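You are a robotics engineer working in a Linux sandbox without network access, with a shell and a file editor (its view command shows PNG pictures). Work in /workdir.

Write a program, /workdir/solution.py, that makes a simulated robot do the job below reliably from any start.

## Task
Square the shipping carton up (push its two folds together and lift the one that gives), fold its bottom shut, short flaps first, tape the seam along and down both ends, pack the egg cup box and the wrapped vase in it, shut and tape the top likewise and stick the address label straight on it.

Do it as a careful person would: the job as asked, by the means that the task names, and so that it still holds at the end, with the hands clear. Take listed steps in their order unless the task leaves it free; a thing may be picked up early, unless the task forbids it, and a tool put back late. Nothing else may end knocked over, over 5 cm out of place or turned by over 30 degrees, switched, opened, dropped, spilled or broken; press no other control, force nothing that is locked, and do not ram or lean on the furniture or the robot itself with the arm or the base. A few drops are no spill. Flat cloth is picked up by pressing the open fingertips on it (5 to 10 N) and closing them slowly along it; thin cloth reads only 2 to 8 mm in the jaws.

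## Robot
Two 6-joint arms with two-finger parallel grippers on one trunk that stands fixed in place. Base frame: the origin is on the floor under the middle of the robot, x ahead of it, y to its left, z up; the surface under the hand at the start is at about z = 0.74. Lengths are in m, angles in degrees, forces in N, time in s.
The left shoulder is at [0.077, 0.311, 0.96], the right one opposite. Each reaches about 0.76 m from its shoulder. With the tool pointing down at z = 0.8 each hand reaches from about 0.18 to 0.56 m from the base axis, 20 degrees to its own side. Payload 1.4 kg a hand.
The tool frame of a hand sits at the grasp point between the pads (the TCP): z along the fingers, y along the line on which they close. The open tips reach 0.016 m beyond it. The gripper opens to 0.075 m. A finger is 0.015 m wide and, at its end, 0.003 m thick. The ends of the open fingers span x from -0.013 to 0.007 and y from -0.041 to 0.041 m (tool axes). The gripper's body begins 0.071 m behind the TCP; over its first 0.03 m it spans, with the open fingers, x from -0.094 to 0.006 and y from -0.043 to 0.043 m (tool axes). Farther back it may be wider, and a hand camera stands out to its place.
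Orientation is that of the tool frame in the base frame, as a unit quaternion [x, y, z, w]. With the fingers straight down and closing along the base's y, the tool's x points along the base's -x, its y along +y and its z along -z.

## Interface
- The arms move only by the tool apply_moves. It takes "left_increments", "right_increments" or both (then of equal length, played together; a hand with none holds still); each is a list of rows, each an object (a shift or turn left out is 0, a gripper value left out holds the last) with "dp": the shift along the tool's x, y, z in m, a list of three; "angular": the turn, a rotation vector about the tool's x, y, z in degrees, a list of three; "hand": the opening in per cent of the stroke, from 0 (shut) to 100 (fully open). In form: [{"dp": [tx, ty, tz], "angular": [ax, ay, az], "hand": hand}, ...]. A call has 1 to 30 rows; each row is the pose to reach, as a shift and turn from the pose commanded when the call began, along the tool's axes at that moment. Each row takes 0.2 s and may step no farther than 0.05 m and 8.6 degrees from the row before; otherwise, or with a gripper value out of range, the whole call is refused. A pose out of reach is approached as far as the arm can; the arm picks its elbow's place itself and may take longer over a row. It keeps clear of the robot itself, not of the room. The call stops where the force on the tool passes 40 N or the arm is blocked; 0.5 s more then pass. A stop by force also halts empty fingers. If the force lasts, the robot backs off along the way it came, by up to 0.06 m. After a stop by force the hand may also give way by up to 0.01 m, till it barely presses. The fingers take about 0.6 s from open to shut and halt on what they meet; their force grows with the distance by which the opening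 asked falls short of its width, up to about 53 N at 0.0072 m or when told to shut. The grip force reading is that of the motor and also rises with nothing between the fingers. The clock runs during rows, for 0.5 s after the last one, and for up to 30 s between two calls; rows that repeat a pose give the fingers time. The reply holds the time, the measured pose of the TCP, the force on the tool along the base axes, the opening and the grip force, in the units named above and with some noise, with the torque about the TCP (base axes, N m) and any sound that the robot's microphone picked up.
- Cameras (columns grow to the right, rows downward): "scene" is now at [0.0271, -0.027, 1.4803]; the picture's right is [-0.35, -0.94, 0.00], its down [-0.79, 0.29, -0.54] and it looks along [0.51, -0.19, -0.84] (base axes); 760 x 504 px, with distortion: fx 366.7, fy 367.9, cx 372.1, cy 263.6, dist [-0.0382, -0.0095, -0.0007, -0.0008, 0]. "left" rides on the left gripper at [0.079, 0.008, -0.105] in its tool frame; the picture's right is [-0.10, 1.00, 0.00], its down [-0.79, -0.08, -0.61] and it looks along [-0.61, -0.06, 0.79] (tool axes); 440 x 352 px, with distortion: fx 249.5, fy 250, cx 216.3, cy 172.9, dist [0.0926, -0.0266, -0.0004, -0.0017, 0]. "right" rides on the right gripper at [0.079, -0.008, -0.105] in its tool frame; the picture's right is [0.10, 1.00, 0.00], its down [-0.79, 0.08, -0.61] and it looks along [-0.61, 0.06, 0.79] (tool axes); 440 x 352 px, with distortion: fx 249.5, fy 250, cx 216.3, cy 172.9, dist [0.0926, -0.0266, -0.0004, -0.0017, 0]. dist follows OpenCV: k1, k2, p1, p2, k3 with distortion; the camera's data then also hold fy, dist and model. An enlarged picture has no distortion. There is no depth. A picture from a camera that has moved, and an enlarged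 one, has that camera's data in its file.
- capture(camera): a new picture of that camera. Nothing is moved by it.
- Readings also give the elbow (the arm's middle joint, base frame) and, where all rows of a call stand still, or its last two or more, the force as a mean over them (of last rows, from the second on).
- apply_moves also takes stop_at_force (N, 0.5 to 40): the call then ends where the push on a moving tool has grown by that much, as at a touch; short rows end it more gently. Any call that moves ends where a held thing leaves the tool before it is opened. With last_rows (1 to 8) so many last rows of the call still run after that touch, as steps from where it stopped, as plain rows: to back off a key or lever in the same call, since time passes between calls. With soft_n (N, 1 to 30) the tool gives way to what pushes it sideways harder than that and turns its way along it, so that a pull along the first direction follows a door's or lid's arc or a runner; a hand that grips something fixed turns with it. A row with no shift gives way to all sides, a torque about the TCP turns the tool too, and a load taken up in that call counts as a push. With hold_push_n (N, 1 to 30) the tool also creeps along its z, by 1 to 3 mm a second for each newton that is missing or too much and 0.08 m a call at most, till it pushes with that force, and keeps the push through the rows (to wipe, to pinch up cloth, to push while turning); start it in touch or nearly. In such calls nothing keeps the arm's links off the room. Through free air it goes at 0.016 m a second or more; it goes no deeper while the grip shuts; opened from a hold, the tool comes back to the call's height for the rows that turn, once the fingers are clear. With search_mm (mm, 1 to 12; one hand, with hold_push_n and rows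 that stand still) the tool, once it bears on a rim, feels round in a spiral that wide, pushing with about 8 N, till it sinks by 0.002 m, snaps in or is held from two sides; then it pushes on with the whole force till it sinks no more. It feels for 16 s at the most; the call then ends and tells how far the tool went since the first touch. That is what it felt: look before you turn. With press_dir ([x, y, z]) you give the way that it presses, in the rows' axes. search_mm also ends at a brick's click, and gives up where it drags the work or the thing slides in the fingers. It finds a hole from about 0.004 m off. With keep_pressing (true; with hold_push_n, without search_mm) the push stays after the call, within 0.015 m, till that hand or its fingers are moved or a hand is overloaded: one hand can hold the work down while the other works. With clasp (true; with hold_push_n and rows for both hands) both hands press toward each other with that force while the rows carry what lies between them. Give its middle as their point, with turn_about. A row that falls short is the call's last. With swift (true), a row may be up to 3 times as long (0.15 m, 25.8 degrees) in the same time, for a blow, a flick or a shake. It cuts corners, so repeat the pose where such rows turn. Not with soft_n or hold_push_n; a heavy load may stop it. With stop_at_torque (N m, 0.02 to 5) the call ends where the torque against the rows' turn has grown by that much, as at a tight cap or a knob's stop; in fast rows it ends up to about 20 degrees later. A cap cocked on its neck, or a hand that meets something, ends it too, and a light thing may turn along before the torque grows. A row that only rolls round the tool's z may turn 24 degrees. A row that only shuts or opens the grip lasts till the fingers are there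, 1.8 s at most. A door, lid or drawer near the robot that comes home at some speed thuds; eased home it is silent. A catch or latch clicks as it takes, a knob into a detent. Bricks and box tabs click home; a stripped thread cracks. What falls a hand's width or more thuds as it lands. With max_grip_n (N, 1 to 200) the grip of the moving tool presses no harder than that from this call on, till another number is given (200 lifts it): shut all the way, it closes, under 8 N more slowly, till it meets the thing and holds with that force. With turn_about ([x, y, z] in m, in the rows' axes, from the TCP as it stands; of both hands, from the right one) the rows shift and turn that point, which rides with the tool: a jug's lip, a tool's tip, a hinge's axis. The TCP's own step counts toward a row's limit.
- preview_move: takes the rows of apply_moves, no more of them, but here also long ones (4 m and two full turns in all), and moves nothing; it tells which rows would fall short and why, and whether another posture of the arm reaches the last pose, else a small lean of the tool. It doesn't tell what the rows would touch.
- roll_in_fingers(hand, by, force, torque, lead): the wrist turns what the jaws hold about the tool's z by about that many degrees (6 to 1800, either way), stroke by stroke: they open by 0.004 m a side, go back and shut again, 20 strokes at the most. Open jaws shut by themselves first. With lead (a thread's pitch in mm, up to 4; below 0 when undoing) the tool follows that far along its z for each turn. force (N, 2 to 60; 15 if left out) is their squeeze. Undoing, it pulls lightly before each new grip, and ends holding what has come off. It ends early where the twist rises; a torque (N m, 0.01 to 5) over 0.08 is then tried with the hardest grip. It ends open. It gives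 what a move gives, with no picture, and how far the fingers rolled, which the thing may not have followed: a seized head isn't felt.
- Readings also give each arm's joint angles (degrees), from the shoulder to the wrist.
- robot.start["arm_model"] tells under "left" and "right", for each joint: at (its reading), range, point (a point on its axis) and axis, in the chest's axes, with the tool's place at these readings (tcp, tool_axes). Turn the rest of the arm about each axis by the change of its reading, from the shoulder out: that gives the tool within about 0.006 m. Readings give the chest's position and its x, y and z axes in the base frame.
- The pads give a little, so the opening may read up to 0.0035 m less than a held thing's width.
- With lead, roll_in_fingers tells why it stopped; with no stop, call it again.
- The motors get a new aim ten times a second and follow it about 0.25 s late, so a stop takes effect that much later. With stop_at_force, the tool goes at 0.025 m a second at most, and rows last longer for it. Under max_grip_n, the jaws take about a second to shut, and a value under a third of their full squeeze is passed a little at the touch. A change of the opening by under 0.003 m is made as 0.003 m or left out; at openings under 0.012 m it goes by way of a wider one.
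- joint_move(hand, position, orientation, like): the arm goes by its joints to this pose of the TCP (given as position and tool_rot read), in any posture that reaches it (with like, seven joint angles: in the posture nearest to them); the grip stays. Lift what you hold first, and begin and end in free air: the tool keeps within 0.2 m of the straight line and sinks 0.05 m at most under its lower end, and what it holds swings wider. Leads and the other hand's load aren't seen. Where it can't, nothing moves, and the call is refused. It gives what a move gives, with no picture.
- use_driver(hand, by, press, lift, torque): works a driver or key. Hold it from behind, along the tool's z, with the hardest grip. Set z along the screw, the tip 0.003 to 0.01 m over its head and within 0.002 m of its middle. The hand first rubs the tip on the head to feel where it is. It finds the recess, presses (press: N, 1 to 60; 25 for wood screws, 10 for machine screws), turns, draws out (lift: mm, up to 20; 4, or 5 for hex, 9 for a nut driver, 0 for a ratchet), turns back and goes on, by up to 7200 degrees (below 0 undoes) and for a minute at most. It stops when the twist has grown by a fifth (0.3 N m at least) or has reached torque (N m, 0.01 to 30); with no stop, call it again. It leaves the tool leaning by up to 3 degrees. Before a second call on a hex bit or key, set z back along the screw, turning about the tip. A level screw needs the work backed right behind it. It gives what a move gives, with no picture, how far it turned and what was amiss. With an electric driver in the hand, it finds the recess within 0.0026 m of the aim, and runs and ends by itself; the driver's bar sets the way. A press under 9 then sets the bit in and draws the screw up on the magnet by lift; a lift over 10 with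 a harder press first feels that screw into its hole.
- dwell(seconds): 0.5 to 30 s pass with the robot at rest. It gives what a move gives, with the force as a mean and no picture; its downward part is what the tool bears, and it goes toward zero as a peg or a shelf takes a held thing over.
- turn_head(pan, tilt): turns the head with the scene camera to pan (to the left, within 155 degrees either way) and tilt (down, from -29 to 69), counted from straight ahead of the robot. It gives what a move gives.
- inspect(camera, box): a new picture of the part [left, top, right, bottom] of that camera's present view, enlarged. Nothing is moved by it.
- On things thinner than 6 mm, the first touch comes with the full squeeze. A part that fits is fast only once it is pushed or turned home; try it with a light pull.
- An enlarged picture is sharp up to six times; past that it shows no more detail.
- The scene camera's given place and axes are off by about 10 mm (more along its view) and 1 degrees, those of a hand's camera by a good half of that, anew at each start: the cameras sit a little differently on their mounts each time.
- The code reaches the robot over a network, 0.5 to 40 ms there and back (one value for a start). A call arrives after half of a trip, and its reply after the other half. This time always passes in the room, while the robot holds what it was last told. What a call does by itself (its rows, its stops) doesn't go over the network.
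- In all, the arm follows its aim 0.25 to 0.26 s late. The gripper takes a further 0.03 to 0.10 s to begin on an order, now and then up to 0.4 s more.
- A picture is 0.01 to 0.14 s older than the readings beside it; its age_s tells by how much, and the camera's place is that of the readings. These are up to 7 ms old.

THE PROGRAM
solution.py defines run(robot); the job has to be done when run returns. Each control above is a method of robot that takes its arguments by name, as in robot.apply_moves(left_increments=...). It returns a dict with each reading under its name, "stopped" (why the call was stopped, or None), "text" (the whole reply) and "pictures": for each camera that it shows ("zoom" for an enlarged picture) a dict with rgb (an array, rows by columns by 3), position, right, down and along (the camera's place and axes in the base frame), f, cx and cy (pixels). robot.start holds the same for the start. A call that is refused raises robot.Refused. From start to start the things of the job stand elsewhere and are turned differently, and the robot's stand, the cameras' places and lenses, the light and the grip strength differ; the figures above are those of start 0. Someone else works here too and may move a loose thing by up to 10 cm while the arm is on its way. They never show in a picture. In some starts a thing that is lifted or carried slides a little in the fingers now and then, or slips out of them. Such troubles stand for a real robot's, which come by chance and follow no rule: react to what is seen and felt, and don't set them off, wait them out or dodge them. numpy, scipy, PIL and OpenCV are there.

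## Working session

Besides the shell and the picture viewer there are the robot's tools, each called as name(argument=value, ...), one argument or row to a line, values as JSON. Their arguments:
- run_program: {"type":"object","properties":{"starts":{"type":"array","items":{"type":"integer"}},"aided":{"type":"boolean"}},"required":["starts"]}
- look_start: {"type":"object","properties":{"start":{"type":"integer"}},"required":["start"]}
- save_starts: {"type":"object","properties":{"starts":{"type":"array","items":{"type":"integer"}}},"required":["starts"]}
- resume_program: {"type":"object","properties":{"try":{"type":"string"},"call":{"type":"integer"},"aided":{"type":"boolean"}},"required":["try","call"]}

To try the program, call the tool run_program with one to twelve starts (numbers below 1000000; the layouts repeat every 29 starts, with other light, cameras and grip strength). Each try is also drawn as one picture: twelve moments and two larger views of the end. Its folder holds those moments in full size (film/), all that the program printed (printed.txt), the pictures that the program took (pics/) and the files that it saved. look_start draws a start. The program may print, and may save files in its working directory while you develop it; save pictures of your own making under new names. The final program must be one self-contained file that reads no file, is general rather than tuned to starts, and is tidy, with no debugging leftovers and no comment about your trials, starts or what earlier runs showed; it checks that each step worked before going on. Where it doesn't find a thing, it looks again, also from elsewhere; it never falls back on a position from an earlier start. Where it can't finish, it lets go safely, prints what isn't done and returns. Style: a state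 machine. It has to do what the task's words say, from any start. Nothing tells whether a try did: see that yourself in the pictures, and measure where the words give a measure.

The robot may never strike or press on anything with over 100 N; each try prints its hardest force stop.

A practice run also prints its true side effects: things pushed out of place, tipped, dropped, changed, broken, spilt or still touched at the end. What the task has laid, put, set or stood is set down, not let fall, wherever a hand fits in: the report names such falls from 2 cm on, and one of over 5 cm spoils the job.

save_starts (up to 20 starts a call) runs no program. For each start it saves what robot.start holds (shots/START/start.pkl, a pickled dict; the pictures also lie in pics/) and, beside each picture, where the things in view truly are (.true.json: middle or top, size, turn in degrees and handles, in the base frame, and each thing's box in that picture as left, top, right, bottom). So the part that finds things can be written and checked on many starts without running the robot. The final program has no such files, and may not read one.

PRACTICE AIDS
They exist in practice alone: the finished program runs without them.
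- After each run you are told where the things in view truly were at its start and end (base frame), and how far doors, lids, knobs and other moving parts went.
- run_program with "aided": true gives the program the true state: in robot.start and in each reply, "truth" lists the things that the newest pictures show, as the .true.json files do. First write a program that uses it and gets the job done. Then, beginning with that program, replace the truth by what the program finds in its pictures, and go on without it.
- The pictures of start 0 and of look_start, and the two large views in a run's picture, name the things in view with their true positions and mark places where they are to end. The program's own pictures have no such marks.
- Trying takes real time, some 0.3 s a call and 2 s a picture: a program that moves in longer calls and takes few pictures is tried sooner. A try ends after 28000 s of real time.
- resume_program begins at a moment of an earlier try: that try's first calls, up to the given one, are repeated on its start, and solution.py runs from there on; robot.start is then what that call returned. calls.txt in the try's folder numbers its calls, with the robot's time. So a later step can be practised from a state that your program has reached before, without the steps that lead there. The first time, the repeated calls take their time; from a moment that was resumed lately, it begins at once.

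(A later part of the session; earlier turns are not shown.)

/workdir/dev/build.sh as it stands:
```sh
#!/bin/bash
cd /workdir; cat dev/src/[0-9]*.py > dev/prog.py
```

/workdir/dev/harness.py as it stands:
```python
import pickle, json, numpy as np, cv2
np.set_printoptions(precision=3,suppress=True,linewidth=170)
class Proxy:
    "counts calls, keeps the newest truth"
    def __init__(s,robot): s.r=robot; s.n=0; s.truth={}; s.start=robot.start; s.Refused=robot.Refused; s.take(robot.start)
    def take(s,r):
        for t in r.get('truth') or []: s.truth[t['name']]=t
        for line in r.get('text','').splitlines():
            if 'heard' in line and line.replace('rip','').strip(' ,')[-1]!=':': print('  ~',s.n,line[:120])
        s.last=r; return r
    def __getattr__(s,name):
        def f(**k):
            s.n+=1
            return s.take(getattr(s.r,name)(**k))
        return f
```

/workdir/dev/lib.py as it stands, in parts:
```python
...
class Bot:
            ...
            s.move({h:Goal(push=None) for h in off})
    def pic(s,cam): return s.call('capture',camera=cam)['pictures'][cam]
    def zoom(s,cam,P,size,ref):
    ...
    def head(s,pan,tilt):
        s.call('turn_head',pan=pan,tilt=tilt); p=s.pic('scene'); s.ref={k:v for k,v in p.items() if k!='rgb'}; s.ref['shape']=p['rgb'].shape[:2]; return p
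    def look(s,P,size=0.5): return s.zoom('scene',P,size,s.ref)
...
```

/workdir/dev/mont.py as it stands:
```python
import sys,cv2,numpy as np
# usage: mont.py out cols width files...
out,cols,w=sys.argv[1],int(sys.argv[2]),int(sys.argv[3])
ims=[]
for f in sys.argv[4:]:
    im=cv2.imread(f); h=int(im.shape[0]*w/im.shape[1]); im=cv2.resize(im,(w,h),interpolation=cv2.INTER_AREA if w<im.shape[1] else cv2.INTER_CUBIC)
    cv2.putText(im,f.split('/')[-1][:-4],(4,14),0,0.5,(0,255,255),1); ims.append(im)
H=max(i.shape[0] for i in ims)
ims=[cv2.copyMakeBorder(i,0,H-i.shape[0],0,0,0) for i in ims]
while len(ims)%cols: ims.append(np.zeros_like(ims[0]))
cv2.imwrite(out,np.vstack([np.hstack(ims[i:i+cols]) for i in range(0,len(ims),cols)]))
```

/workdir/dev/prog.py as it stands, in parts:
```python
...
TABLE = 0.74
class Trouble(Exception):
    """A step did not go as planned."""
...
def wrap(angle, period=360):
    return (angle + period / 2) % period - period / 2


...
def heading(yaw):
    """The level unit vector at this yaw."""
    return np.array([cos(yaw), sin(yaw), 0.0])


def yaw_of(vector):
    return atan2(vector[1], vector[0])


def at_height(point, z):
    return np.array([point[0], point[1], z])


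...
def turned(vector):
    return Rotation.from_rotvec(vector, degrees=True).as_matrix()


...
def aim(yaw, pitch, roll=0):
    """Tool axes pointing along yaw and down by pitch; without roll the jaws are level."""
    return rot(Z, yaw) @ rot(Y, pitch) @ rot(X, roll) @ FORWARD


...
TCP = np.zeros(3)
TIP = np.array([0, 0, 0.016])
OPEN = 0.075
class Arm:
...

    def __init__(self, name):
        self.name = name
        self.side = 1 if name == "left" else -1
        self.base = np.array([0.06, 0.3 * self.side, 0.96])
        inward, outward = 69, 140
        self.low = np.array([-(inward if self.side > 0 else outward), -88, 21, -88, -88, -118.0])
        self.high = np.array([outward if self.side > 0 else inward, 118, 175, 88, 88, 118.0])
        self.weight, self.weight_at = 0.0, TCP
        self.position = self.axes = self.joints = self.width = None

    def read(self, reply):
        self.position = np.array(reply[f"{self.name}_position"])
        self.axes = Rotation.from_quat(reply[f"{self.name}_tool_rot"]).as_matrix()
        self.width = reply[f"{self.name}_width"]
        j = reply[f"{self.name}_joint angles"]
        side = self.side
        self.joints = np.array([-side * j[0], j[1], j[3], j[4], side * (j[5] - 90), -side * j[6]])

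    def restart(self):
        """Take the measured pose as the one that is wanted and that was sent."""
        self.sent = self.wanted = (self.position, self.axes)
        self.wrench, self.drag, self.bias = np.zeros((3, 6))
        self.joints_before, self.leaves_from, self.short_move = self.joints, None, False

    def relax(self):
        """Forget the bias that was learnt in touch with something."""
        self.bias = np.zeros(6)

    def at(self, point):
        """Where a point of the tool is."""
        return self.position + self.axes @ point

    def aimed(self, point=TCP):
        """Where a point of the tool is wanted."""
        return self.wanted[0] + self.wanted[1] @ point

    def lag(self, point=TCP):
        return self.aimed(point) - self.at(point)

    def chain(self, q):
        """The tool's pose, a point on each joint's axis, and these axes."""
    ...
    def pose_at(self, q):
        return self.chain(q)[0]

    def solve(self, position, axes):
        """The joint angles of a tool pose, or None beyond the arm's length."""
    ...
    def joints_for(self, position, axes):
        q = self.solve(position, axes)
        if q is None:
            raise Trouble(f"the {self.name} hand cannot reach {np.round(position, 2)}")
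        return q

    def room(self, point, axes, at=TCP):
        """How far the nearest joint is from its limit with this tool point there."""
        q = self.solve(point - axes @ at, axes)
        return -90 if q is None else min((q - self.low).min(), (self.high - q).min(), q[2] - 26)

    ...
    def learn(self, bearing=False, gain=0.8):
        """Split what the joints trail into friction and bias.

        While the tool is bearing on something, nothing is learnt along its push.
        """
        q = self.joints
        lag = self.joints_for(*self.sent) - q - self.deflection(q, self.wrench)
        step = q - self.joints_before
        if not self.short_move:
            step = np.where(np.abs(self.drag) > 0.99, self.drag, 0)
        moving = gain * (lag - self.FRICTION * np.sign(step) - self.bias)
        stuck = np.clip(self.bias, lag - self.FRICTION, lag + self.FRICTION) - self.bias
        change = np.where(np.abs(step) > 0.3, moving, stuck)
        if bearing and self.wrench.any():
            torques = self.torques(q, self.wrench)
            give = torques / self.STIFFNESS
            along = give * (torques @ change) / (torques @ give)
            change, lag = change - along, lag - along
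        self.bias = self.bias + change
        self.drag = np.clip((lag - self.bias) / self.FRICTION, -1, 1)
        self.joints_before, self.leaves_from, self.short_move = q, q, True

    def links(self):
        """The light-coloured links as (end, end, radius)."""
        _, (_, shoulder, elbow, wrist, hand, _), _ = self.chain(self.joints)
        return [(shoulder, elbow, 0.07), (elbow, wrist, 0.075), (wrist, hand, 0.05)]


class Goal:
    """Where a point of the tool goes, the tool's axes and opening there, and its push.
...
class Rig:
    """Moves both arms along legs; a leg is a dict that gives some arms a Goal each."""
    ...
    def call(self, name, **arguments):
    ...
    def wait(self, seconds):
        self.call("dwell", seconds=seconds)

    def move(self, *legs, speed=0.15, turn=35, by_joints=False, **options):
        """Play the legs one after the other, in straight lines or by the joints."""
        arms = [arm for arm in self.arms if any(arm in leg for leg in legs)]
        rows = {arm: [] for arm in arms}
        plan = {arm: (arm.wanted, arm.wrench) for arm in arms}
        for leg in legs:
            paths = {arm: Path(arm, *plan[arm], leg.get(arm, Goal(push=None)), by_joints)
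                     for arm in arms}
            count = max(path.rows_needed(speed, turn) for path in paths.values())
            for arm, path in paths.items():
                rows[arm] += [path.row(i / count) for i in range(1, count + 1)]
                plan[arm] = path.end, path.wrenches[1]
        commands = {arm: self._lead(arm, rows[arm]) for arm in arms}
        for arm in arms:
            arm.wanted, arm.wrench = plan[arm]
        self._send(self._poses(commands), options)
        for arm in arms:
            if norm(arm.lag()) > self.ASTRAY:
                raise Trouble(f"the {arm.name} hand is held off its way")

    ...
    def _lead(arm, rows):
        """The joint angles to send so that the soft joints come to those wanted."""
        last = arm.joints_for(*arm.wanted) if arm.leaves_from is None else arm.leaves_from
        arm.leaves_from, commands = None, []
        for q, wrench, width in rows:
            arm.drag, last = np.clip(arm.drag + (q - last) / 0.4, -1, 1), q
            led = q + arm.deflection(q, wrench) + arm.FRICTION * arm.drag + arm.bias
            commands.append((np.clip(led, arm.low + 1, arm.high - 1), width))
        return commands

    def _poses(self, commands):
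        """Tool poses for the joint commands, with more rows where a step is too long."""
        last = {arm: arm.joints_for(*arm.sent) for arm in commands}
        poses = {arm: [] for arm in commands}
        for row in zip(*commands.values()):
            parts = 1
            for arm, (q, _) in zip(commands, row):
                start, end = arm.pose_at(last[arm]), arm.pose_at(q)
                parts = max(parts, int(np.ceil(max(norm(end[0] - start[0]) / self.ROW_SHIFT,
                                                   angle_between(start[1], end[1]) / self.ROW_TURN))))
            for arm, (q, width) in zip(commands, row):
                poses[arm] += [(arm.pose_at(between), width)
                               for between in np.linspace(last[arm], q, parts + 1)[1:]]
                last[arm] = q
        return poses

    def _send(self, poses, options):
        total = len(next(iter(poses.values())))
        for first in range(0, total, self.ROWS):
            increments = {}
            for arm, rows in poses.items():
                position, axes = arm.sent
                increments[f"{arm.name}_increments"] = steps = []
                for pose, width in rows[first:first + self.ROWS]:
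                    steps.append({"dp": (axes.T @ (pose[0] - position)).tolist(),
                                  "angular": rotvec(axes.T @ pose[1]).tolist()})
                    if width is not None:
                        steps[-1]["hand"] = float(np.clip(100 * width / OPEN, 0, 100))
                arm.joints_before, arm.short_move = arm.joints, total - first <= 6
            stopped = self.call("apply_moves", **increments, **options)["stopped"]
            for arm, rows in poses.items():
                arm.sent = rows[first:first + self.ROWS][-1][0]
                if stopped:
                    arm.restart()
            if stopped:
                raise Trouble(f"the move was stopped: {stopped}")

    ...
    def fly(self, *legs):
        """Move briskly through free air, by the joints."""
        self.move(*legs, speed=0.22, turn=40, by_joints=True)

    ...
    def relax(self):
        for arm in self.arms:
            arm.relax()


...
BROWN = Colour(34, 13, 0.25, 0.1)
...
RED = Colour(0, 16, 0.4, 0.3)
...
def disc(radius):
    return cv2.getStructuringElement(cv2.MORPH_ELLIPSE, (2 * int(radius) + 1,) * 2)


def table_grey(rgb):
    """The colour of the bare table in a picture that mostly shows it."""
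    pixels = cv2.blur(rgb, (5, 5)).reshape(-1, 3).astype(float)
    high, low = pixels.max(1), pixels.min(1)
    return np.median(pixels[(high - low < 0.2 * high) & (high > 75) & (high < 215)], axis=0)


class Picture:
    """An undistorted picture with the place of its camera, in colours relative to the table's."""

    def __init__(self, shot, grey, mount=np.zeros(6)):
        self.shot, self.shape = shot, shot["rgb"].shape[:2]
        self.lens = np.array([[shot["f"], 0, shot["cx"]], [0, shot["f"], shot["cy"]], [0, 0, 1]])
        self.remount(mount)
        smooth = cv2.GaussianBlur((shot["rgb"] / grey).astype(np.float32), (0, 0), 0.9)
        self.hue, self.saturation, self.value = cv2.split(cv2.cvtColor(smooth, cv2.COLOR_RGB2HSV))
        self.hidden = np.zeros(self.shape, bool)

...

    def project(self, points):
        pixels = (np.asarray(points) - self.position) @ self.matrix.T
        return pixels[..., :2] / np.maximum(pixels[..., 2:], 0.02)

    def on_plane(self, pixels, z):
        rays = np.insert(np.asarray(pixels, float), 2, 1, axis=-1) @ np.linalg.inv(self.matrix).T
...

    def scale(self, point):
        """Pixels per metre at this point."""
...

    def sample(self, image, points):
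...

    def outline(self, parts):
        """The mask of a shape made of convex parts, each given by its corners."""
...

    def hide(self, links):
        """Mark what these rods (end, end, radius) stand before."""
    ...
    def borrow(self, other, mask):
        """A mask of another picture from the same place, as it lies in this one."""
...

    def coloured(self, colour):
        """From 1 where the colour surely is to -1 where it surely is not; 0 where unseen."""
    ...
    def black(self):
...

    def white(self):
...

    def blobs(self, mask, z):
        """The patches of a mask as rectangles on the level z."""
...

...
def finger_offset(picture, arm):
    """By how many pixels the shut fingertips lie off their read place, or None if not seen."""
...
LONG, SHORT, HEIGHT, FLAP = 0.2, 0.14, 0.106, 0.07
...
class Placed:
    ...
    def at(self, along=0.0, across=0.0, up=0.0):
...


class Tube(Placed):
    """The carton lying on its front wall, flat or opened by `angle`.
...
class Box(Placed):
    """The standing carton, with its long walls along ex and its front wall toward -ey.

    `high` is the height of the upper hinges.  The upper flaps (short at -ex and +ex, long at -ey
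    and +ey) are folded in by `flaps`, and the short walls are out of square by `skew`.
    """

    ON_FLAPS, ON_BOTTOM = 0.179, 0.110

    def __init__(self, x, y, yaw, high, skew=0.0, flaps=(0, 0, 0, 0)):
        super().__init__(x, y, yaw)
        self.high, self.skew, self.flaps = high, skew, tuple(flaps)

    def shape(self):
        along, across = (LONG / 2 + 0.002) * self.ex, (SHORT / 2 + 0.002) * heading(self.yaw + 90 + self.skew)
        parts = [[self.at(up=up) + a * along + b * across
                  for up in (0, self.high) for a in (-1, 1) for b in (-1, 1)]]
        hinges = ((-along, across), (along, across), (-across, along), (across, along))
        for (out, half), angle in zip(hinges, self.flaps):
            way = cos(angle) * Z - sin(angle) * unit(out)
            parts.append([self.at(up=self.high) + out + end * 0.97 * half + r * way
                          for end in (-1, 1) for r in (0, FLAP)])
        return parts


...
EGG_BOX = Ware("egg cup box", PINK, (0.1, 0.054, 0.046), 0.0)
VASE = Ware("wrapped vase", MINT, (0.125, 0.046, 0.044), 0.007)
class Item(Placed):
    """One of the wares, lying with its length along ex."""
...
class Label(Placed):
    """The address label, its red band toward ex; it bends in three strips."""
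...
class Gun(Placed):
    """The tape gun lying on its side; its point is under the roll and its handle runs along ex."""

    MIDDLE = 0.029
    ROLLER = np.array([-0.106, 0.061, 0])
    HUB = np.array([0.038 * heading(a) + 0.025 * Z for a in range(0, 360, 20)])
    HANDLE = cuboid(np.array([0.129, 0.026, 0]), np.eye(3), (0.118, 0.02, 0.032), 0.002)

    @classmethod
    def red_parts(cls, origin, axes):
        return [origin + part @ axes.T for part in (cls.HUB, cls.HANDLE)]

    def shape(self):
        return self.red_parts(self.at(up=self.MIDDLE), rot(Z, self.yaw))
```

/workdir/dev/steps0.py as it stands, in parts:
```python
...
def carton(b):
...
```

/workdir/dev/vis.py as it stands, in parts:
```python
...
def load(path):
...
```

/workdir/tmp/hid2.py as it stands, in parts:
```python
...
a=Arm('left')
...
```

```bash
cd /workdir; cat >> tmp/hid2.py <<'E'
    for P,az in(([.3,.3,.78],0),([.45,.3,.78],0),([.4,.1,.78],-30),([.3,.05,.78],-45),([.35,.5,.78],30),([.3,.3,.95],0)):
        e=[]
        for pit in(90,60,30,0):
            q=a.solve(np.array(P),aim(az,pit))
            if q is not None: e.append((a.pose_at(q+x[:6])[0]-P)*1000+x[6:])
        print('   ',P,*e)
E
python3 tmp/hid2.py | grep -v '^ \[\|^\[\['
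```

```text
6 [-0.1  0.1 -0.2  2.6  0.7 -0.8  8.7 -2.3 -3.6]
    [0.3, 0.3, 0.78] [-0.4 -1.4 -1.2] [ 0.  -1.4 -6.5] [  2.7  -1.4 -12.1] [  6.5  -1.4 -14.7]
    [0.45, 0.3, 0.78] [-0.7 -1.7 -1.2] [-0.1 -1.7 -6.5] [  3.   -1.7 -11.3] [  7.4  -1.7 -14.3]
    [0.4, 0.1, 0.78] [ 0.9  3.  -1.3] [ 1.4  2.7 -6.5] [  4.1   1.2 -11.3] [  7.9  -1.1 -14.3]
    [0.3, 0.05, 0.78] [ 2.8  4.9 -1.3] [ 3.2  4.5 -6.5] [  5.3   2.4 -11.4] [  8.2  -0.7 -14.5]
    [0.35, 0.5, 0.78] [ 0.6 -7.  -1.2] [ 1.1 -6.8 -6.6] [  3.7  -5.2 -11.4] [  7.3  -2.6 -14.4]
    [0.3, 0.3, 0.95] [-0.8 -1.4 -0.9] [-0.6 -1.4 -5.9] [  2.2  -1.4 -10.2] [  6.4  -1.4 -12.5]
9 [-0.3  0.1  0.8 -3.1  1.2 -1.1 -9.8 -1.   4.9]
    [0.3, 0.3, 0.78] [-2.8  0.3  0.6] [-3.7  0.3  6.3] [-6.2  0.4 14.7] [-8.7  0.4 17.8]
    [0.45, 0.3, 0.78] [-1.9 -0.5 -0.5] [-3.3 -0.5  5.4] [-7.2 -0.5 11.3] [-11.6  -0.5  15.7]
    [0.4, 0.1, 0.78] [-2.7 -4.6 -0.5] [-4.  -3.9  5.4] [-7.3 -1.9 11.3] [-11.1   0.4  15.6]
    [0.3, 0.05, 0.78] [-4.  -6.  -0.2] [-4.9 -5.1  5.7] [-7.5 -2.4 11.9] [-10.1   0.5  16.5]
    [0.35, 0.5, 0.78] [-3.9  3.8 -0.1] [-5.1  3.2  5.6] [-8.1  1.2 11.6] [-11.1  -1.1  16.3]
    [0.3, 0.3, 0.95] [-0.4  0.3 -0.5] [-0.7  0.3  4.7] [-3.5  0.3  8.9] [-7.2  0.4 11.2]
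17 [ 0.2 -0.1  0.5  0.3 -0.8 -1.9  3.2 -0.6  0.5]
    [0.3, 0.3, 0.78] [-1.7 -3.6 -0.1] [-1.8 -3.6 -1.5] [-0.5 -3.6 -0.1] [ 2.7 -3.6 -0.2]
    [0.45, 0.3, 0.78] [-1.1 -3.2 -0.4] [-1.6 -3.2 -1.7] [-1.1 -3.2 -2. ] [ 0.7 -3.2 -1.3]
    [0.4, 0.1, 0.78] [-1.7 -0.7 -0.4] [-2.2 -0.4 -1.7] [-1.8 -0.6 -2.1] [-0.2 -1.5 -1.3]
    [0.3, 0.05, 0.78] [-1.9  0.7 -0.3] [-2.1  1.  -1.6] [-1.7  0.7 -1.8] [-0.1 -1.  -0.8]
    [0.35, 0.5, 0.78] [ 0.9 -5.4 -0.3] [ 0.7 -5.7 -1.6] [ 1.1 -5.5 -1.7] [ 2.7 -4.3 -0.9]
    [0.3, 0.3, 0.95] [-0.5 -3.6 -0.8] [-0.2 -3.6 -2.6] [ 0.9 -3.6 -4.1] [ 3.2 -3.6 -4.8]
```

```bash
cd /workdir
cd dev/src; python3 - <<'E'
import re
s=open('20_arm.py').read()
a=s.index('    def __init__(self, name):'); b=s.index('    def relax(self):')
s=s[:a]+'''    def __init__(self, name):
        self.name = name
        self.side = 1 if name == "left" else -1
        self.base = self.read_base = np.array([0.06, 0.3 * self.side, 0.96])
        self.offsets = np.zeros(6)
        inward, outward = 69, 140
        self.low = np.array([-(inward if self.side > 0 else outward), -88, 21, -88, -88, -118.0])
        self.high = np.array([outward if self.side > 0 else inward, 118, 175, 88, 88, 118.0])
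        self.weight, self.weight_at = 0.0, TCP

    def read(self, reply):
        j, side = reply[f"{self.name}_joint angles"], self.side
        self.reading = (np.array(reply[f"{self.name}_position"]),
                        np.array([-side * j[0], j[1], j[3], j[4], side * (j[5] - 90), -side * j[6]]))
        self.joints = self.reading[1] + self.offsets
        self.position, self.axes = self.true_pose(self.reading)
        self.width = reply[f"{self.name}_width"]

    def read_pose(self, q):
        """The tool's pose as the robot reckons it from these joint readings."""
        position, axes = self.pose_at(q)
        return position - self.base + self.read_base, axes

    def true_pose(self, reading):
        position, q = reading
        true_position, axes = self.pose_at(q + self.offsets)
        return position + true_position - self.read_pose(q)[0], axes

    def calibrate(self, offsets, error):
        """Set how far the joints are off their readings, and the TCP when it points down."""
        q = np.array([-8 * self.side, 30, 85, 65, 0, 0])
        self.offsets = offsets
        self.base = self.read_base + error + self.pose_at(q)[0] - self.pose_at(q + offsets)[0]

    def restart(self):
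        """Take the measured pose as the one that is wanted and that was sent."""
        self.sent, self.wanted = self.reading[1], (self.position, self.axes)
        self.wrench, self.drag, self.bias = np.zeros((3, 6))
        self.joints_before, self.leaves_from, self.short_move = self.joints, None, False

'''+s[b:]
s=s.replace('''        return -90 if q is None else min((q - self.low).min(), (self.high - q).min(), q[2] - 26)''','''        if q is None:
            return -90
        q = q - self.offsets
        return min((q - self.low).min(), (self.high - q).min(), q[2] - 26)''')
s=s.replace("lag = self.joints_for(*self.sent) - q -","lag = self.sent + self.offsets - q -")
open('20_arm.py','w').write(s)
s=open('30_rig.py').read()
s=s.replace("np.clip(led, arm.low + 1, arm.high - 1)","np.clip(led - arm.offsets, arm.low + 1, arm.high - 1)")
s=s.replace('''        """Tool poses for the joint commands, with more rows where a step is too long."""
        last = {arm: arm.joints_for(*arm.sent) for arm in commands}
        poses = {arm: [] for arm in commands}''','''        """The commands with more rows put in where a step is too long."""
        last = {arm: arm.sent for arm in commands}
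        spread = {arm: [] for arm in commands}''').replace("def _poses(","def _spread(").replace("self._poses(","self._spread(")
s=s.replace('''                poses[arm] += [(arm.pose_at(between), width)
                               for between in np.linspace(last[arm], q, parts + 1)[1:]]
                last[arm] = q
        return poses''','''                spread[arm] += [(part, width) for part in np.linspace(last[arm], q, parts + 1)[1:]]
                last[arm] = q
        return spread''')
s=s.replace('''    def _send(self, poses, options):
        total = len(next(iter(poses.values())))''','''    def _send(self, commands, options):
        total = len(next(iter(commands.values())))''').replace("in poses.items()","in commands.items()")
s=s.replace("position, axes = arm.sent","position, axes = arm.read_pose(arm.sent)")
s=s.replace('''                for pose, width in rows[first:first + self.ROWS]:
''','''                for q, width in rows[first:first + self.ROWS]:
                    pose = arm.read_pose(q)
''')
open('30_rig.py','w').write(s)
s=open('40_vision.py').read()
a=s.index('    def __init__(self, shot, grey'); b=s.index('    def project(self')
s=s[:a]+'''    def __init__(self, shot, grey, arm=None):
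        self.shape, self.arm, self.reading = shot["rgb"].shape[:2], arm, arm and arm.reading
        self.lens = np.array([[shot["f"], 0, shot["cx"]], [0, shot["f"], shot["cy"]], [0, 0, 1]])
        self.given = shot["position"], np.column_stack([shot[name] for name in ("right", "down", "along")])
        self.place(np.zeros(6))
        smooth = cv2.GaussianBlur((shot["rgb"] / grey).astype(np.float32), (0, 0), 0.9)
        self.hue, self.saturation, self.value = cv2.split(cv2.cvtColor(smooth, cv2.COLOR_RGB2HSV))
        self.hidden = self.black() > 0 if arm else np.zeros(self.shape, bool)

    def place(self, mount):
        """Correct the camera's given pose by its arm's errors and by a shift and turn on its mount."""
        position, axes = self.given
        if self.arm:
            true_position, true_axes = self.arm.true_pose(self.reading)
            turn = true_axes @ self.arm.read_pose(self.reading[1])[1].T
            position, axes = true_position + turn @ (position - self.reading[0]), turn @ axes
        self.position = position + axes @ mount[:3]
        self.matrix = self.lens @ (axes @ turned(mount[3:])).T

'''+s[b:]
open('40_vision.py','w').write(s)
E
cat > 48_eyes.py <<'E'
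# ------------------------------------------------------------------------------ finding things

class Eyes:
    """Takes pictures and finds the things of the job in them."""

    TILT = 57
    PANS = (0, 20, -20)

    def __init__(self, rig):
        self.rig, self.pan, self.backdrop = rig, None, None
        self.lenses = {name: (shot["f"], shot["cx"], shot["cy"], *shot["rgb"].shape[1::-1])
                       for name, shot in rig.robot.start["pictures"].items()}
        self.mounts, self.greys = collections.defaultdict(lambda: np.zeros(6)), {}

    def picture(self, arm=None, box=None):
        camera = arm.name if arm else "scene"
        box = box or [0, 0, *self.lenses[camera][3:]]
        shot = self.rig.call("inspect", camera=camera, box=box)["pictures"]["zoom"]
        if camera not in self.greys:
            self.greys[camera] = table_grey(shot["rgb"])
        picture = Picture(shot, self.greys[camera], arm)
        picture.place(self.mounts[camera])
        if not arm:
            picture.hide(link for arm in self.rig.arms for link in arm.links())
        return picture

    def overview(self, pan=0):
        if pan != self.pan:
            self.rig.call("turn_head", pan=pan, tilt=self.TILT)
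        picture = self.picture()
        self.pan, self.head = pan, picture.given
        return picture

    def look(self, point, size):
        """An enlarged picture from the head, `size` wide at the point."""
        f, cx, cy, width, height = self.lenses["scene"]
        x, y, z = (point - self.head[0]) @ self.head[1]
        half = min(size * f / z / width, 1) * np.array([width, height]) / 2
        middle = np.clip([cx + f * x / z, cy + f * y / z], half, [width, height] - half)
        return self.picture(box=[int(value) for value in (*(middle - half), *(middle + half))])

    def search(self, name, guesses, measure):
        """Try the guesses that an overview gives, turning the head if none of them holds."""
        for pan in self.PANS:
            for guess in itertools.islice(guesses(self.overview(pan)), 3):
                found = measure(guess)
                if found:
                    if pan:
                        self.overview()
                    return found
        self.overview()
        raise Trouble(f"the {name} is not to be seen")

    @staticmethod
    def patches(picture, mask, high, length, width):
        """The patches on the table that are of about this size, the likeliest first."""
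        def misfit(blob):
            return abs(np.log(max(blob.length, 1e-3) / length)) + abs(np.log(max(blob.width, 1e-3) / width))

        return sorted((blob for blob in picture.blobs(mask, TABLE + high)
                       if 0.1 < blob.centre[0] < 1 and abs(blob.centre[1]) < 0.8 and misfit(blob) < 1),
                      key=misfit)

    # The carton

    def card(self, picture):
        score = picture.coloured(BROWN)
        if self.backdrop and not picture.arm:
            score[picture.borrow(*self.backdrop)] = 0
        return score

    def note_backdrop(self, flat):
        """Remember what else is brown, so that it is not taken for the carton."""
        picture = self.overview()
        other = (picture.coloured(BROWN) > 0) > cv2.dilate(picture.outline(flat.shape()), disc(4))
        self.backdrop = picture, cv2.dilate(other.astype(np.uint8), disc(3))

    def measure_tube(self, guess, free=True):
        picture = self.look(guess.centre + 0.04 * Z, 0.7)
        score, fits = self.card(picture), []
        for angle in (guess.angle, 2, 45, 85) if free else (guess.angle,):
            fits.append(picture.fit(score, lambda *values: Tube(*values).shape(),
                                    (*guess.point[:2], guess.yaw, angle), (0.03, 0.03, 10, 15 if free else 0.1)))
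        fit = max(fits, key=lambda fit: fit.fill - fit.spill)
        if fit.fill < 0.9 or fit.spill > 0.15:
            return None
        tube = Tube(*fit.values)
        return tube if free else self.right_way_round(picture, tube)

    @staticmethod
    def right_way_round(picture, flat):
        """The slits between the flaps of a flat carton show which fold is which."""
        def slit(along):
            across = np.r_[np.linspace(-0.11, -0.065, 12), np.linspace(0.065, 0.11, 12)]
            values = picture.sample(picture.value, np.array(
                [[flat.at(along + step, side, 0.011) for side in across]
                 for step in np.linspace(-0.01, 0.01, 21)]))
            return np.mean(1 - values.min(0) / np.median(values, axis=0))

        if slit(SHORT) > slit(LONG):
            return flat
        return Tube(*flat.at(LONG + SHORT)[:2], wrap(flat.yaw + 180))

    def find_flat(self):
        def guesses(picture):
            for blob in self.patches(picture, self.card(picture) > 0, 0.007, 0.345, 0.25):
                yield Tube(*(blob.centre - 0.17 * heading(blob.yaw))[:2], blob.yaw)

        return self.search("flat carton", guesses, lambda guess: self.measure_tube(guess, free=False))

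    def find_tube(self, guess):
        """The lying carton, however far it is open."""
        def guesses(picture):
            for blob in self.patches(picture, self.card(picture) > 0, 0.05, 0.33, 0.3):
                yield Tube(*(guess.point + blob.centre - guess.centre)[:2], guess.yaw, guess.angle)

        return self.measure_tube(guess) or self.search("carton", guesses, self.measure_tube)

    def measure_box(self, guess):
        def box(x, y, yaw, skew, *flaps):
            return Box(x, y, yaw, guess.high, skew, flaps)

        picture = self.look(guess.at(up=0.11), 0.62)
        score = self.card(picture)
        fit = picture.fit(score, lambda *values: box(*values, guess.skew, *guess.flaps).shape(),
                          (*guess.point[:2], guess.yaw), (0.03, 0.03, 15))
        fit = picture.fit(score, lambda *values: box(*values).shape(),
                          (*fit.values, guess.skew, *guess.flaps), (0.006, 0.006, 4, 3, 14, 14, 14, 14))
        return box(*fit.values) if fit.fill > 0.85 and fit.spill < 0.15 else None

    def find_box(self, guess):
        def guesses(picture):
            for blob in self.patches(picture, self.card(picture) > 0, guess.high / 2, 0.26, 0.22)[:1]:
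                for turn in (0, 45, -45):
                    yield Box(*blob.centre[:2], guess.yaw + turn, guess.high, guess.skew, guess.flaps)

        return self.measure_box(guess) or self.search("standing carton", guesses, self.measure_box)

    # The wares, the label and the tape gun

    @staticmethod
    def wrapping(picture, ware):
        score = picture.coloured(ware.colour)
        if ware is VASE:
            score[picture.coloured(BROWN) > -0.5] = 0
        return score

    def item_guesses(self, picture, ware):
        mask = cv2.morphologyEx((self.wrapping(picture, ware) > 0).astype(np.uint8), cv2.MORPH_OPEN, disc(2))
        if ware is VASE:
            reach = 0.028 * picture.scale(picture.on_plane(np.array(picture.shape[::-1]) / 2, TABLE))
            band = (picture.coloured(BROWN) > -0.5) & (cv2.dilate(mask, disc(reach)) > 0)
            mask = cv2.morphologyEx(mask | band, cv2.MORPH_CLOSE, disc(2))
        for blob in self.patches(picture, mask, 0.025, ware.size[0] + 0.01, ware.size[1] + 0.015):
            yield Item(ware, *blob.centre[:2], blob.yaw)

    def measure_item(self, guess, picture=None):
        ware = guess.ware
        picture = picture or self.look(guess.centre, 0.35)
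        score = self.wrapping(picture, ware)
        fit = max((picture.fit(score, lambda *values: Item(ware, *values).shape(),
                               (*guess.point[:2], guess.yaw + turn), (0.015, 0.015, 20), prior=3)
                   for turn in (0, 60, -60)), key=lambda fit: fit.fill - fit.spill)
        return Item(ware, *fit.values) if fit.fill > 0.72 and fit.spill < 0.2 else None

    def find_item(self, ware):
        return self.search(ware.name, lambda picture: self.item_guesses(picture, ware), self.measure_item)

    def item_under(self, arm, guess):
        """The item as the camera of a hand above it sees it, or None."""
        picture = self.picture(arm)
        for guess in itertools.chain([guess], self.item_guesses(picture, guess.ware)):
            found = self.measure_item(guess, picture)
            if found:
                return found
        return None

    @staticmethod
    def paper(picture, point):
        score = np.maximum(picture.white(), picture.coloured(RED))
        return cv2.morphologyEx(score, cv2.MORPH_CLOSE, disc(0.007 * picture.scale(point)))

    def measure_label(self, guess):
        picture, high = self.look(guess.centre, 0.3), guess.centre[2] - TABLE
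        fit = picture.fit(self.paper(picture, guess.centre), lambda *values: Label(*values, high).shape(),
                          (*guess.point[:2], guess.yaw), (0.015, 0.015, 10), prior=3)
        if fit.fill < 0.88 or fit.spill > 0.2:
            return None
        label = Label(*fit.values, high)
        near, far = picture.sample(picture.coloured(RED), np.array(
            [[label.at(along, across, high) for across in np.linspace(-0.032, 0.032, 17)]
             for along in (-0.05, 0.05)])).mean(1)
        return label if far > near else Label(*label.point[:2], wrap(label.yaw + 180), high)

    def find_label(self):
        def guesses(picture):
            mask = self.paper(picture, np.array([0.45, 0, TABLE])) > 0
            for blob in self.patches(picture, mask, Label.ON_FEEDER, Label.LENGTH, Label.WIDTH):
                yield Label(*blob.centre[:2], blob.yaw)

        return self.search("label", guesses, self.measure_label)

    def measure_gun(self, guess):
        picture = self.look(guess.at(0.05, 0, 0.04), 0.5)
        fit = picture.fit(picture.coloured(RED), lambda *values: Gun(*values).shape(),
                          (*guess.point[:2], guess.yaw), (0.015, 0.015, 8), prior=3)
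        return Gun(*fit.values) if fit.fill > 0.8 and fit.spill < 0.25 else None

    def find_gun(self):
        def guesses(picture):
            score = picture.coloured(RED)
            for hub in self.patches(picture, score > 0, Gun.MIDDLE + 0.025, 0.076, 0.076):
                yield max((Gun(*hub.centre[:2], yaw) for yaw in range(-180, 180, 6)),
                          key=lambda gun: (score * picture.outline(gun.shape())).sum())

        return self.search("tape gun", guesses, self.measure_gun)


class Calibration:
    """Works out how the cameras sit on their mounts and how far the arms are off their readings.

    It uses the flat carton as all three cameras see it, and the fingertips as the head sees them.
    """

    SPREADS = np.r_[0.01, 0.01, 0.015, 1, 1, 1, 0.03, 0.03, 5,
                    np.tile([0.006, 0.006, 0.008, 0.6, 0.6, 0.6,
                             0.2, 0.3, 0.5, 3, 2, 2.5, 0.003, 0.003, 0.0015], 2)]

    def __init__(self, eyes, flat):
        self.eyes, self.flat, self.cartons, self.tips = eyes, flat, [], []

    @staticmethod
    def corners(flat):
        return np.array([flat.at(along, across, 0.005)
                         for along in (0, LONG + SHORT) for across in (-0.12, 0.12)])

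    def add_carton(self, picture):
        def moved(points, values):
            return self.flat.centre + values[:3] + (np.array(points) - self.flat.centre) @ turned(values[3:]).T

        shape, = self.flat.shape()
        fit = picture.fit(self.eyes.card(picture), lambda *values: [moved(shape, np.array(values))],
                          np.zeros(6), (0.015, 0.015, 0.015, 3, 3, 3), prior=3)
        if fit.fill > 0.9 and fit.spill < 0.1:
            self.cartons.append((picture, picture.project(moved(self.corners(self.flat), fit.values))))

    def add_tip(self, arm):
        picture = self.eyes.look(arm.at(TIP), 0.2)
        offset = finger_offset(picture, arm)
        if offset is not None:
            self.tips.append((picture, arm, arm.reading, picture.project(arm.at(TIP)) + offset))

    def apply(self, steps):
        """Set these errors, and give how far the sightings are then off, in millimetres."""
        values, mounts = steps * self.SPREADS, self.eyes.mounts
        mounts["scene"] = values[:6]
        for arm, own in zip(self.eyes.rig.arms, values[9:].reshape(2, -1)):
            mounts[arm.name] = own[:6]
            arm.calibrate(own[6:12], own[12:])
        corners = self.corners(Tube(*(values[6:9] + (*self.flat.point[:2], self.flat.yaw))))
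        sightings = [(picture, point, pixel) for picture, pixels in self.cartons
                     for point, pixel in zip(corners, pixels)]
        for picture, arm, reading, pixel in self.tips:
            position, axes = arm.true_pose(reading)
            sightings.append((picture, position + axes @ TIP, pixel))
        for picture in {sighting[0] for sighting in sightings}:
            picture.place(mounts[picture.arm.name if picture.arm else "scene"])
        return np.concatenate([1000 * (picture.project(point) - pixel) / picture.scale(point)
                               for picture, point, pixel in sightings])

    def solve(self):
        """Apply the errors that fit best; False, with none applied, if the sightings disagree."""
        def residuals(steps):
            return np.r_[np.arcsinh(self.apply(steps) / 2) * 2, steps]

        none = np.zeros(len(self.SPREADS))
        misses = np.abs(self.apply(least_squares(residuals, none, diff_step=1e-4, ftol=1e-5).x))
        good = len(self.cartons) >= 3 and len(self.tips) >= 4 and np.percentile(misses, 90) < 4
        if not good:
            self.apply(none)
        return good


E
cd ..; ./build.sh; cat > exp.py <<'E'
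from prog import *
from harness import *
def run(robot):
    robot=Proxy(robot); rig=Rig(robot); L,R=rig.arms; eyes=Eyes(rig); T=robot.truth
    rig.fly({a:Goal([0.21,0.56*a.side,1.0],aim(60*a.side,55),OPEN) for a in rig.arms})
    flat=eyes.find_flat(); cal=Calibration(eyes,flat); cal.add_carton(eyes.look(flat.centre,0.65))
    for a in rig.arms:
        az=yaw_of(flat.centre-a.base)
        for roll in(25,-35):
            rig.fly({a:Goal(at_height(flat.centre-0.19*heading(az+roll),0.99),aim(az+roll,85))}); cal.add_carton(eyes.picture(a))
        rig.fly({a:Goal([0.33,0.36*a.side,1.0],aim(-10*a.side,55),0)})
    for spots in([(0.45,0.13,0.97),(0.45,-0.11,0.97)],[(0.36,0.14,0.84),(0.34,-0.07,0.85)],[(0.58,0.14,0.84),(0.56,-0.06,0.85)],[(0.42,0.48,0.84),(0.52,-0.30,0.95)]):
        rig.fly({a:Goal(s,aim(yaw_of(s-a.base)-45*a.side,20,90*a.side),at=TIP) for a,s in zip(rig.arms,spots)})
        for a in rig.arms: cal.add_tip(a)
    import time; t=time.time(); mm=[]; ap=cal.apply
    def apply(x): mm.append(ap(x)); return mm[-1]
    cal.apply=apply; print(cal.solve(),len(cal.cartons),len(cal.tips),round(time.time()-t,1),np.round(mm[-1]).astype(int).tolist())
    for a in rig.arms: print(a.offsets,(a.base-a.read_base)*1000,eyes.mounts[a.name])
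    print(eyes.mounts['scene']); rig.wait(0.5)
    for a in rig.arms: a.wanted=(a.position,a.axes)
    rig.fly({a:Goal([0.33,0.36*a.side,1.0],aim(-10*a.side,55)) for a in rig.arms})
    rig.fly({a:Goal([0.21,0.56*a.side,1.0],aim(60*a.side,55),OPEN) for a in rig.arms})
    def cmp(n,p,yaw,per=360):
        t=T.get(n); print(n,t and((p-t['centre'])[:2]*1000).round(1),t and round(wrap(yaw-t['yaw'],per),1))
    f=eyes.find_flat(); cmp('shipping carton',f.at(0.1),f.yaw)
    for w in(EGG_BOX,VASE): f=eyes.find_item(w); cmp(w.name,f.point,f.yaw,180)
    f=eyes.find_label(); cmp('address label',f.point,f.yaw-90)
    f=eyes.find_gun(); cmp('red tape gun',f.at(0.035,0.009),f.yaw+180)
E
```

```text
(no output)
```

run_program(
  starts=[6,9],
  aided=true,
)

```text
start 6: the program ran to its end; ended at 47 s after 40 calls; force stops 0; side effects: none; picture: runs/090_start6/film.png
truly, at the start (base frame, m): egg cup box middle [0.386, 0.19, 0.763], turned 121.0 degrees; shipping carton inside top [0.483, 0.034, 0.813], turned -95.0 degrees; wrapped vase middle [0.583, 0.255, 0.762], turned 35.0 degrees; address label middle [0.345, -0.354, 0.815], turned -78.0 degrees; shipping carton back bottom flap middle [0.429, -0.102, 0.751], turned to 0.0 degrees (shut 90.0, open 0.0); shipping carton front bottom flap middle [0.442, 0.037, 0.742], turned to 0.0 degrees (shut 90.0, open 0.0); shipping carton back wall middle [0.518, -0.11, 0.751], turned to 178.0 degrees (shut 90.0, open 0.0); shipping carton left bottom flap middle [0.448, 0.067, 0.748], turned to 0.0 degrees (shut 90.0, open 0.0); label feeder middle [0.371, -0.349, 0.777], turned -78.0 degrees; shipping carton left wall middle [0.533, 0.059, 0.748], turned to 2.0 degrees (shut 90.0, open 0.0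); shipping carton back top flap middle [0.606, -0.118, 0.751], turned to 0.0 degrees (shut 90.0, open 0.0); shipping carton front top flap middle [0.619, 0.021, 0.742], turned to 0.0 degrees (shut 90.0, open 0.0); shipping carton left top flap middle [0.618, 0.052, 0.748], turned to 0.0 degrees (shut 90.0, open 0.0)
truly, at the end (base frame, m): egg cup box middle [0.386, 0.19, 0.763], turned 121.0 degrees; shipping carton inside top [0.483, 0.034, 0.813], turned -95.0 degrees; wrapped vase middle [0.583, 0.255, 0.762], turned 35.0 degrees; address label middle [0.345, -0.354, 0.815], turned -78.0 degrees; label feeder middle [0.371, -0.349, 0.777], turned -78.0 degrees
truly, parts that move: shipping carton back bottom flap turns from 90 (shut) to 0 (open) degrees: 0 at the start, 0 to 0 on the way, 0 at the end; shipping carton front bottom flap turns from 90 (shut) to 0 (open) degrees: 0 at the start, 0 to 0 on the way, 0 at the end; shipping carton back wall turns from 90 (shut) to 0 (open) degrees: 178 at the start, 178 to 178 on the way, 178 at the end; shipping carton left bottom flap turns from 90 (shut) to 0 (open) degrees: 0 at the start, 0 to 0 on the way, 0 at the end; shipping carton left wall turns from 90 (shut) to 0 (open) degrees: 2 at the start, 2 to 2 on the way, 2 at the end; shipping carton back top flap turns from 90 (shut) to 0 (open) degrees: 0 at the start, 0 to 0 on the way, 0 at the end; shipping carton front top flap turns from 90 (shut) to 0 (open) degrees: 0 at the start, 0 to 0 on the way, 0 at the end; shipping carton left top flap turns from 90 (shut) to 0 (open) degrees: 0 at the start, 0 to 0 on the way, 0 at the end
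True 3 7 0.8 [-1, -1, -1, 0, 3, -1, 0, 1, 3, 1, -1, -1, 0, 0, -1, 0, -2, 0, -1, 0, 1, -2, 1, 3, 0, 1, -3, 2, 1, 0, 0, 1, 1, 0, 0, -1, 0, -1]
[ 0.025 -0.002 -0.178  1.617  0.693  1.203] [ 6.068 -1.372 -1.125] [-0.005 -0.001  0.01   0.913  0.853  0.885]
[ 0.014  0.112 -0.16  -3.682 -0.087  1.126] [-16.11   -5.111   2.552] [ 0. -0.  0. -0.  0. -0.]
[ 0.003  0.004 -0.009 -0.266  0.521  0.445]
shipping carton [-1.1 -3.4] 1.5
egg cup box [-0.1 -1.5] -0.2
wrapped vase [2.2 0.7] 0.3
address label [ 0.3 -7.2] -0.1
red tape gun [ 1.9 -3.5] 0.4

start 9: the program ran to its end; ended at 47 s after 40 calls; force stops 0; side effects: none; picture: runs/090_start9/film.png
truly, at the start (base frame, m): shipping carton middle [0.442, 0.008, 0.742], turned -73.0 degrees; egg cup box middle [0.359, 0.194, 0.763], turned 15.0 degrees; shipping carton inside top [0.397, -0.006, 0.813], turned -73.0 degrees; wrapped vase middle [0.534, 0.256, 0.762], turned 42.0 degrees; address label middle [0.462, -0.341, 0.815], turned -78.0 degrees; shipping carton back bottom flap middle [0.398, -0.152, 0.751], turned to 0.0 degrees (shut 90.0, open 0.0); shipping carton left bottom flap middle [0.352, 0.012, 0.748], turned to 0.0 degrees (shut 90.0, open 0.0); shipping carton front bottom flap middle [0.357, -0.018, 0.742], turned to 0.0 degrees (shut 90.0, open 0.0); shipping carton left wall middle [0.434, 0.037, 0.748], turned to 2.0 degrees (shut 90.0, open 0.0); shipping carton back wall middle [0.483, -0.126, 0.751], turned to 178.0 degrees (shut 90.0, open 0.0); shipping carton left top flap middle [0.515, 0.061, 0.748], turned to 0.0 degrees (shut 90.0, open 0.0); shipping carton front top flap middle [0.527, 0.034, 0.742], turned to 0.0 degrees (shut 90.0, open 0.0); shipping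 carton back top flap middle [0.568, -0.1, 0.751], turned to 0.0 degrees (shut 90.0, open 0.0); label feeder middle [0.487, -0.336, 0.777], turned -78.0 degrees
truly, at the end (base frame, m): shipping carton middle [0.442, 0.008, 0.742], turned -73.0 degrees; egg cup box middle [0.359, 0.194, 0.763], turned 15.0 degrees; shipping carton inside top [0.397, -0.006, 0.813], turned -73.0 degrees; wrapped vase middle [0.534, 0.256, 0.762], turned 42.0 degrees; address label middle [0.462, -0.341, 0.815], turned -78.0 degrees; label feeder middle [0.487, -0.336, 0.777], turned -78.0 degrees
truly, parts that move: shipping carton back bottom flap turns from 90 (shut) to 0 (open) degrees: 0 at the start, 0 to 0 on the way, 0 at the end; shipping carton left bottom flap turns from 90 (shut) to 0 (open) degrees: 0 at the start, 0 to 0 on the way, 0 at the end; shipping carton front bottom flap turns from 90 (shut) to 0 (open) degrees: 0 at the start, 0 to 0 on the way, 0 at the end; shipping carton left wall turns from 90 (shut) to 0 (open) degrees: 2 at the start, 2 to 2 on the way, 2 at the end; shipping carton back wall turns from 90 (shut) to 0 (open) degrees: 178 at the start, 178 to 178 on the way, 178 at the end; shipping carton left top flap turns from 90 (shut) to 0 (open) degrees: 0 at the start, 0 to 0 on the way, 0 at the end; shipping carton front top flap turns from 90 (shut) to 0 (open) degrees: 0 at the start, 0 to 0 on the way, 0 at the end; shipping carton back top flap turns from 90 (shut) to 0 (open) degrees: 0 at the start, 0 to 0 on the way, 0 at the end
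True 5 8 1.2 [-2, 0, 1, 2, 0, 0, 1, 0, 2, 0, 0, 1, -1, -2, -2, 0, 0, 1, -2, -1, 2, 0, 1, -1, -2, 1, -2, 0, 0, 0, 2, -4, 1, -1, 0, -8, -1, 4, 2, 2, 2, 0, -3, -1, 2, -1, 0, 0, -1, 1, 0, -1, -1, 0, 0, 10]
[-0.219  0.086  0.874 -3.733  0.861 -1.467] [-11.404   3.273   6.289] [-0.008  0.    -0.008  0.632 -0.02   0.4  ]
[ 0.209  0.47   0.728  0.121  0.031 -4.251] [4.434 0.647 4.146] [ 0.006 -0.009 -0.003  0.095  0.033 -0.719]
[-0.001 -0.009 -0.015 -1.712 -0.255  0.033]
shipping carton [-4.2 -0.9] 0.5
egg cup box [-2.5  2.7] 0.1
wrapped vase [-2.3  1.2] 0.0
address label [-4.8 -1.5] -0.1
red tape gun [-6.  -0.9] -0.6
```

```bash
cd /workdir; df -h . | tail -1; du -sh runs; ls runs/090_start6/pics | grep png | tr '\n' ' '; python3 dev/mont.py tmp/c.png 4 440 runs/090_start6/pics/0{07,09,12,14}*.png runs/090_start9/pics/0{07,09,12,14}*.png; sed -n 1,12p runs/090_start6/calls.txt | cut -c1-150
```

```text
/dev/vda        252G  2.8G   79G   4% /
1.2G	runs
000_left.png 000_right.png 000_scene.png 004_zoom.png 005_zoom.png 006_zoom.png 009_zoom.png 011_zoom.png 015_zoom.png 018_zoom.png 022_zoom.png 023_zoom.png 025_zoom.png 026_zoom.png 028_zoom.png 029_zoom.png 032_zoom.png 033_zoom.png 038_zoom.png 039_zoom.png 040_zoom.png 041_zoom.png 042_zoom.png 043_zoom.png 044_zoom.png 045_zoom.png 046_zoom.png 047_zoom.png 1 4.2 s apply_moves
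2 5.3 s turn_head
3 5.3 s inspect
4 5.5 s inspect
5 5.6 s inspect
6 11.0 s apply_moves
7 11.1 s inspect
8 14.0 s apply_moves
9 14.0 s inspect
10 17.0 s apply_moves
11 20.7 s apply_moves
12 20.8 s inspect[ WARN:0@0.007] global loadsave.cpp:275 findDecoder imread_('runs/090_start6/pics/007*.png'): can't open/read file: check file path/integrity
Traceback (most recent call last):
  File "/workdir/dev/mont.py", line 6, in <module>
    im=cv2.imread(f); h=int(im.shape[0]*w/im.shape[1]); im=cv2.resize(im,(w,h),interpolation=cv2.INTER_AREA if w<im.shape[1] else cv2.INTER_CUBIC)
                            ^^^^^^^^
AttributeError: 'NoneType' object has no attribute 'shape'
```

View /workdir/tmp/c.png

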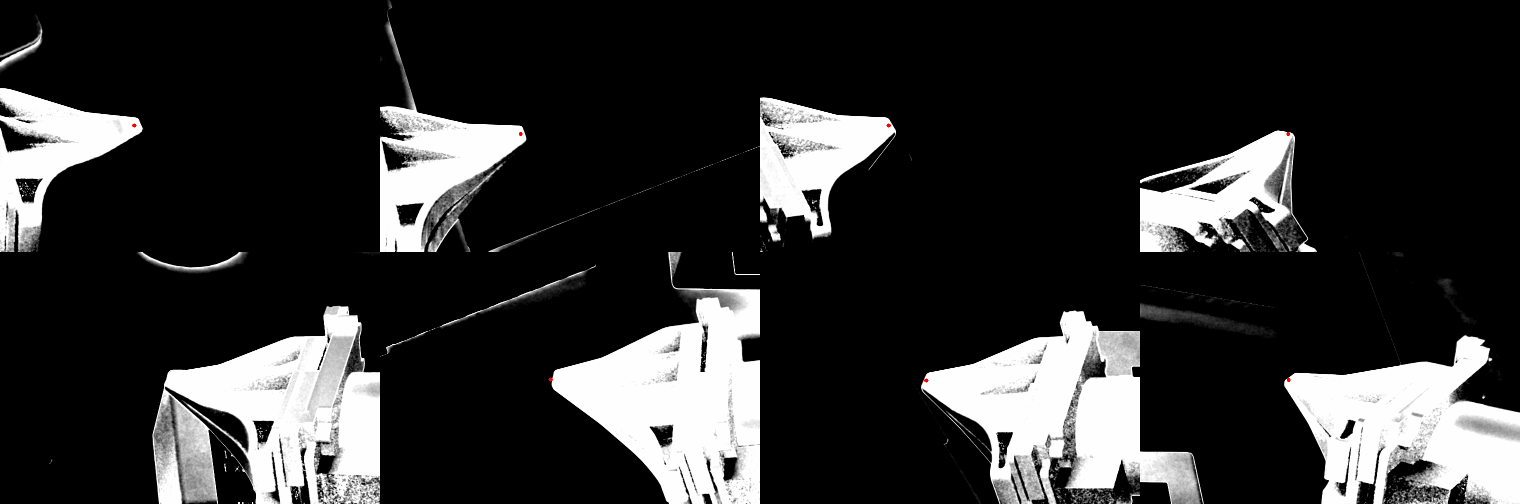

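```bash
cd /workdir; cat > dev/harness.py <<'E'
import pickle, json, numpy as np, cv2, os
np.set_printoptions(precision=3,suppress=True,linewidth=170)
class Proxy:
    "counts calls, keeps the newest truth, records replies"
    def __init__(s,robot,n=0):
        s.r=robot; s.n=n; s.truth={}; s.start=robot.start; s.Refused=robot.Refused; s.log=open('replies.pkl','wb') if not getattr(robot,'replay',0) else None; s.take('start',robot.start)
    def take(s,name,r):
        for t in r.get('truth') or []: s.truth[t['name']]=t
        for line in r.get('text','').splitlines():
            if 'heard' in line and line.replace('rip','').strip(' ,')[-1]!=':': print('  ~',s.n,line[:120])
        if s.log:
            k=dict(r); k['pictures']={c:dict(p,rgb=cv2.imencode('.png',p['rgb'])[1]) for c,p in (r.get('pictures') or {}).items()}
            pickle.dump((name,s.n,k),s.log); s.log.flush()
        s.last=r; return r
    def __getattr__(s,name):
        def f(**k):
            s.n+=1
            return s.take(name,getattr(s.r,name)(**k))
        return f
def replies(folder):
    f=open(folder+'/replies.pkl','rb'); out=[]
    while True:
        try: name,n,r=pickle.load(f)
        except EOFError: return out
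        for p in r['pictures'].values(): p['rgb']=cv2.imdecode(p['rgb'],1)
        out.append((name,n,r))
class Replay:
    replay=True; Refused=KeyError
    def __init__(s,folder): s.all=replies(folder); s.start=s.all.pop(0)[2]
    def __getattr__(s,name):
        def f(**k):
            if name!='inspect' and s.all[0][0]=='inspect': return dict(s.last,stopped=None)
            while s.all[0][0]!=name: s.last=s.all.pop(0)[2]
            r=s.all.pop(0)[2]
            if name!='inspect': s.last=r
            return r
        return f
E
python3 dev/mont.py tmp/c.png 4 440 runs/090_start6/pics/0{09,11,15,18}*.png runs/090_start9/pics/0{09,11,15,18}*.png; cat runs/090_start6/pics/009_zoom.json
```

```text
{"position": [0.2644, 0.0182, 1.0834], "right": [0.2711, 0.9625, -0.012], "down": [0.6805, -0.1829, 0.7096], "along": [0.6808, -0.2005, -0.7045], "f": 258.3, "cx": 215.7, "cy": 172.2, "age_s": 0.038}[ WARN:0@0.025] global loadsave.cpp:275 findDecoder imread_('runs/090_start9/pics/009*.png'): can't open/read file: check file path/integrity
Traceback (most recent call last):
  File "/workdir/dev/mont.py", line 6, in <module>
    im=cv2.imread(f); h=int(im.shape[0]*w/im.shape[1]); im=cv2.resize(im,(w,h),interpolation=cv2.INTER_AREA if w<im.shape[1] else cv2.INTER_CUBIC)
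                            ^^^^^^^^
AttributeError: 'NoneType' object has no attribute 'shape'
```

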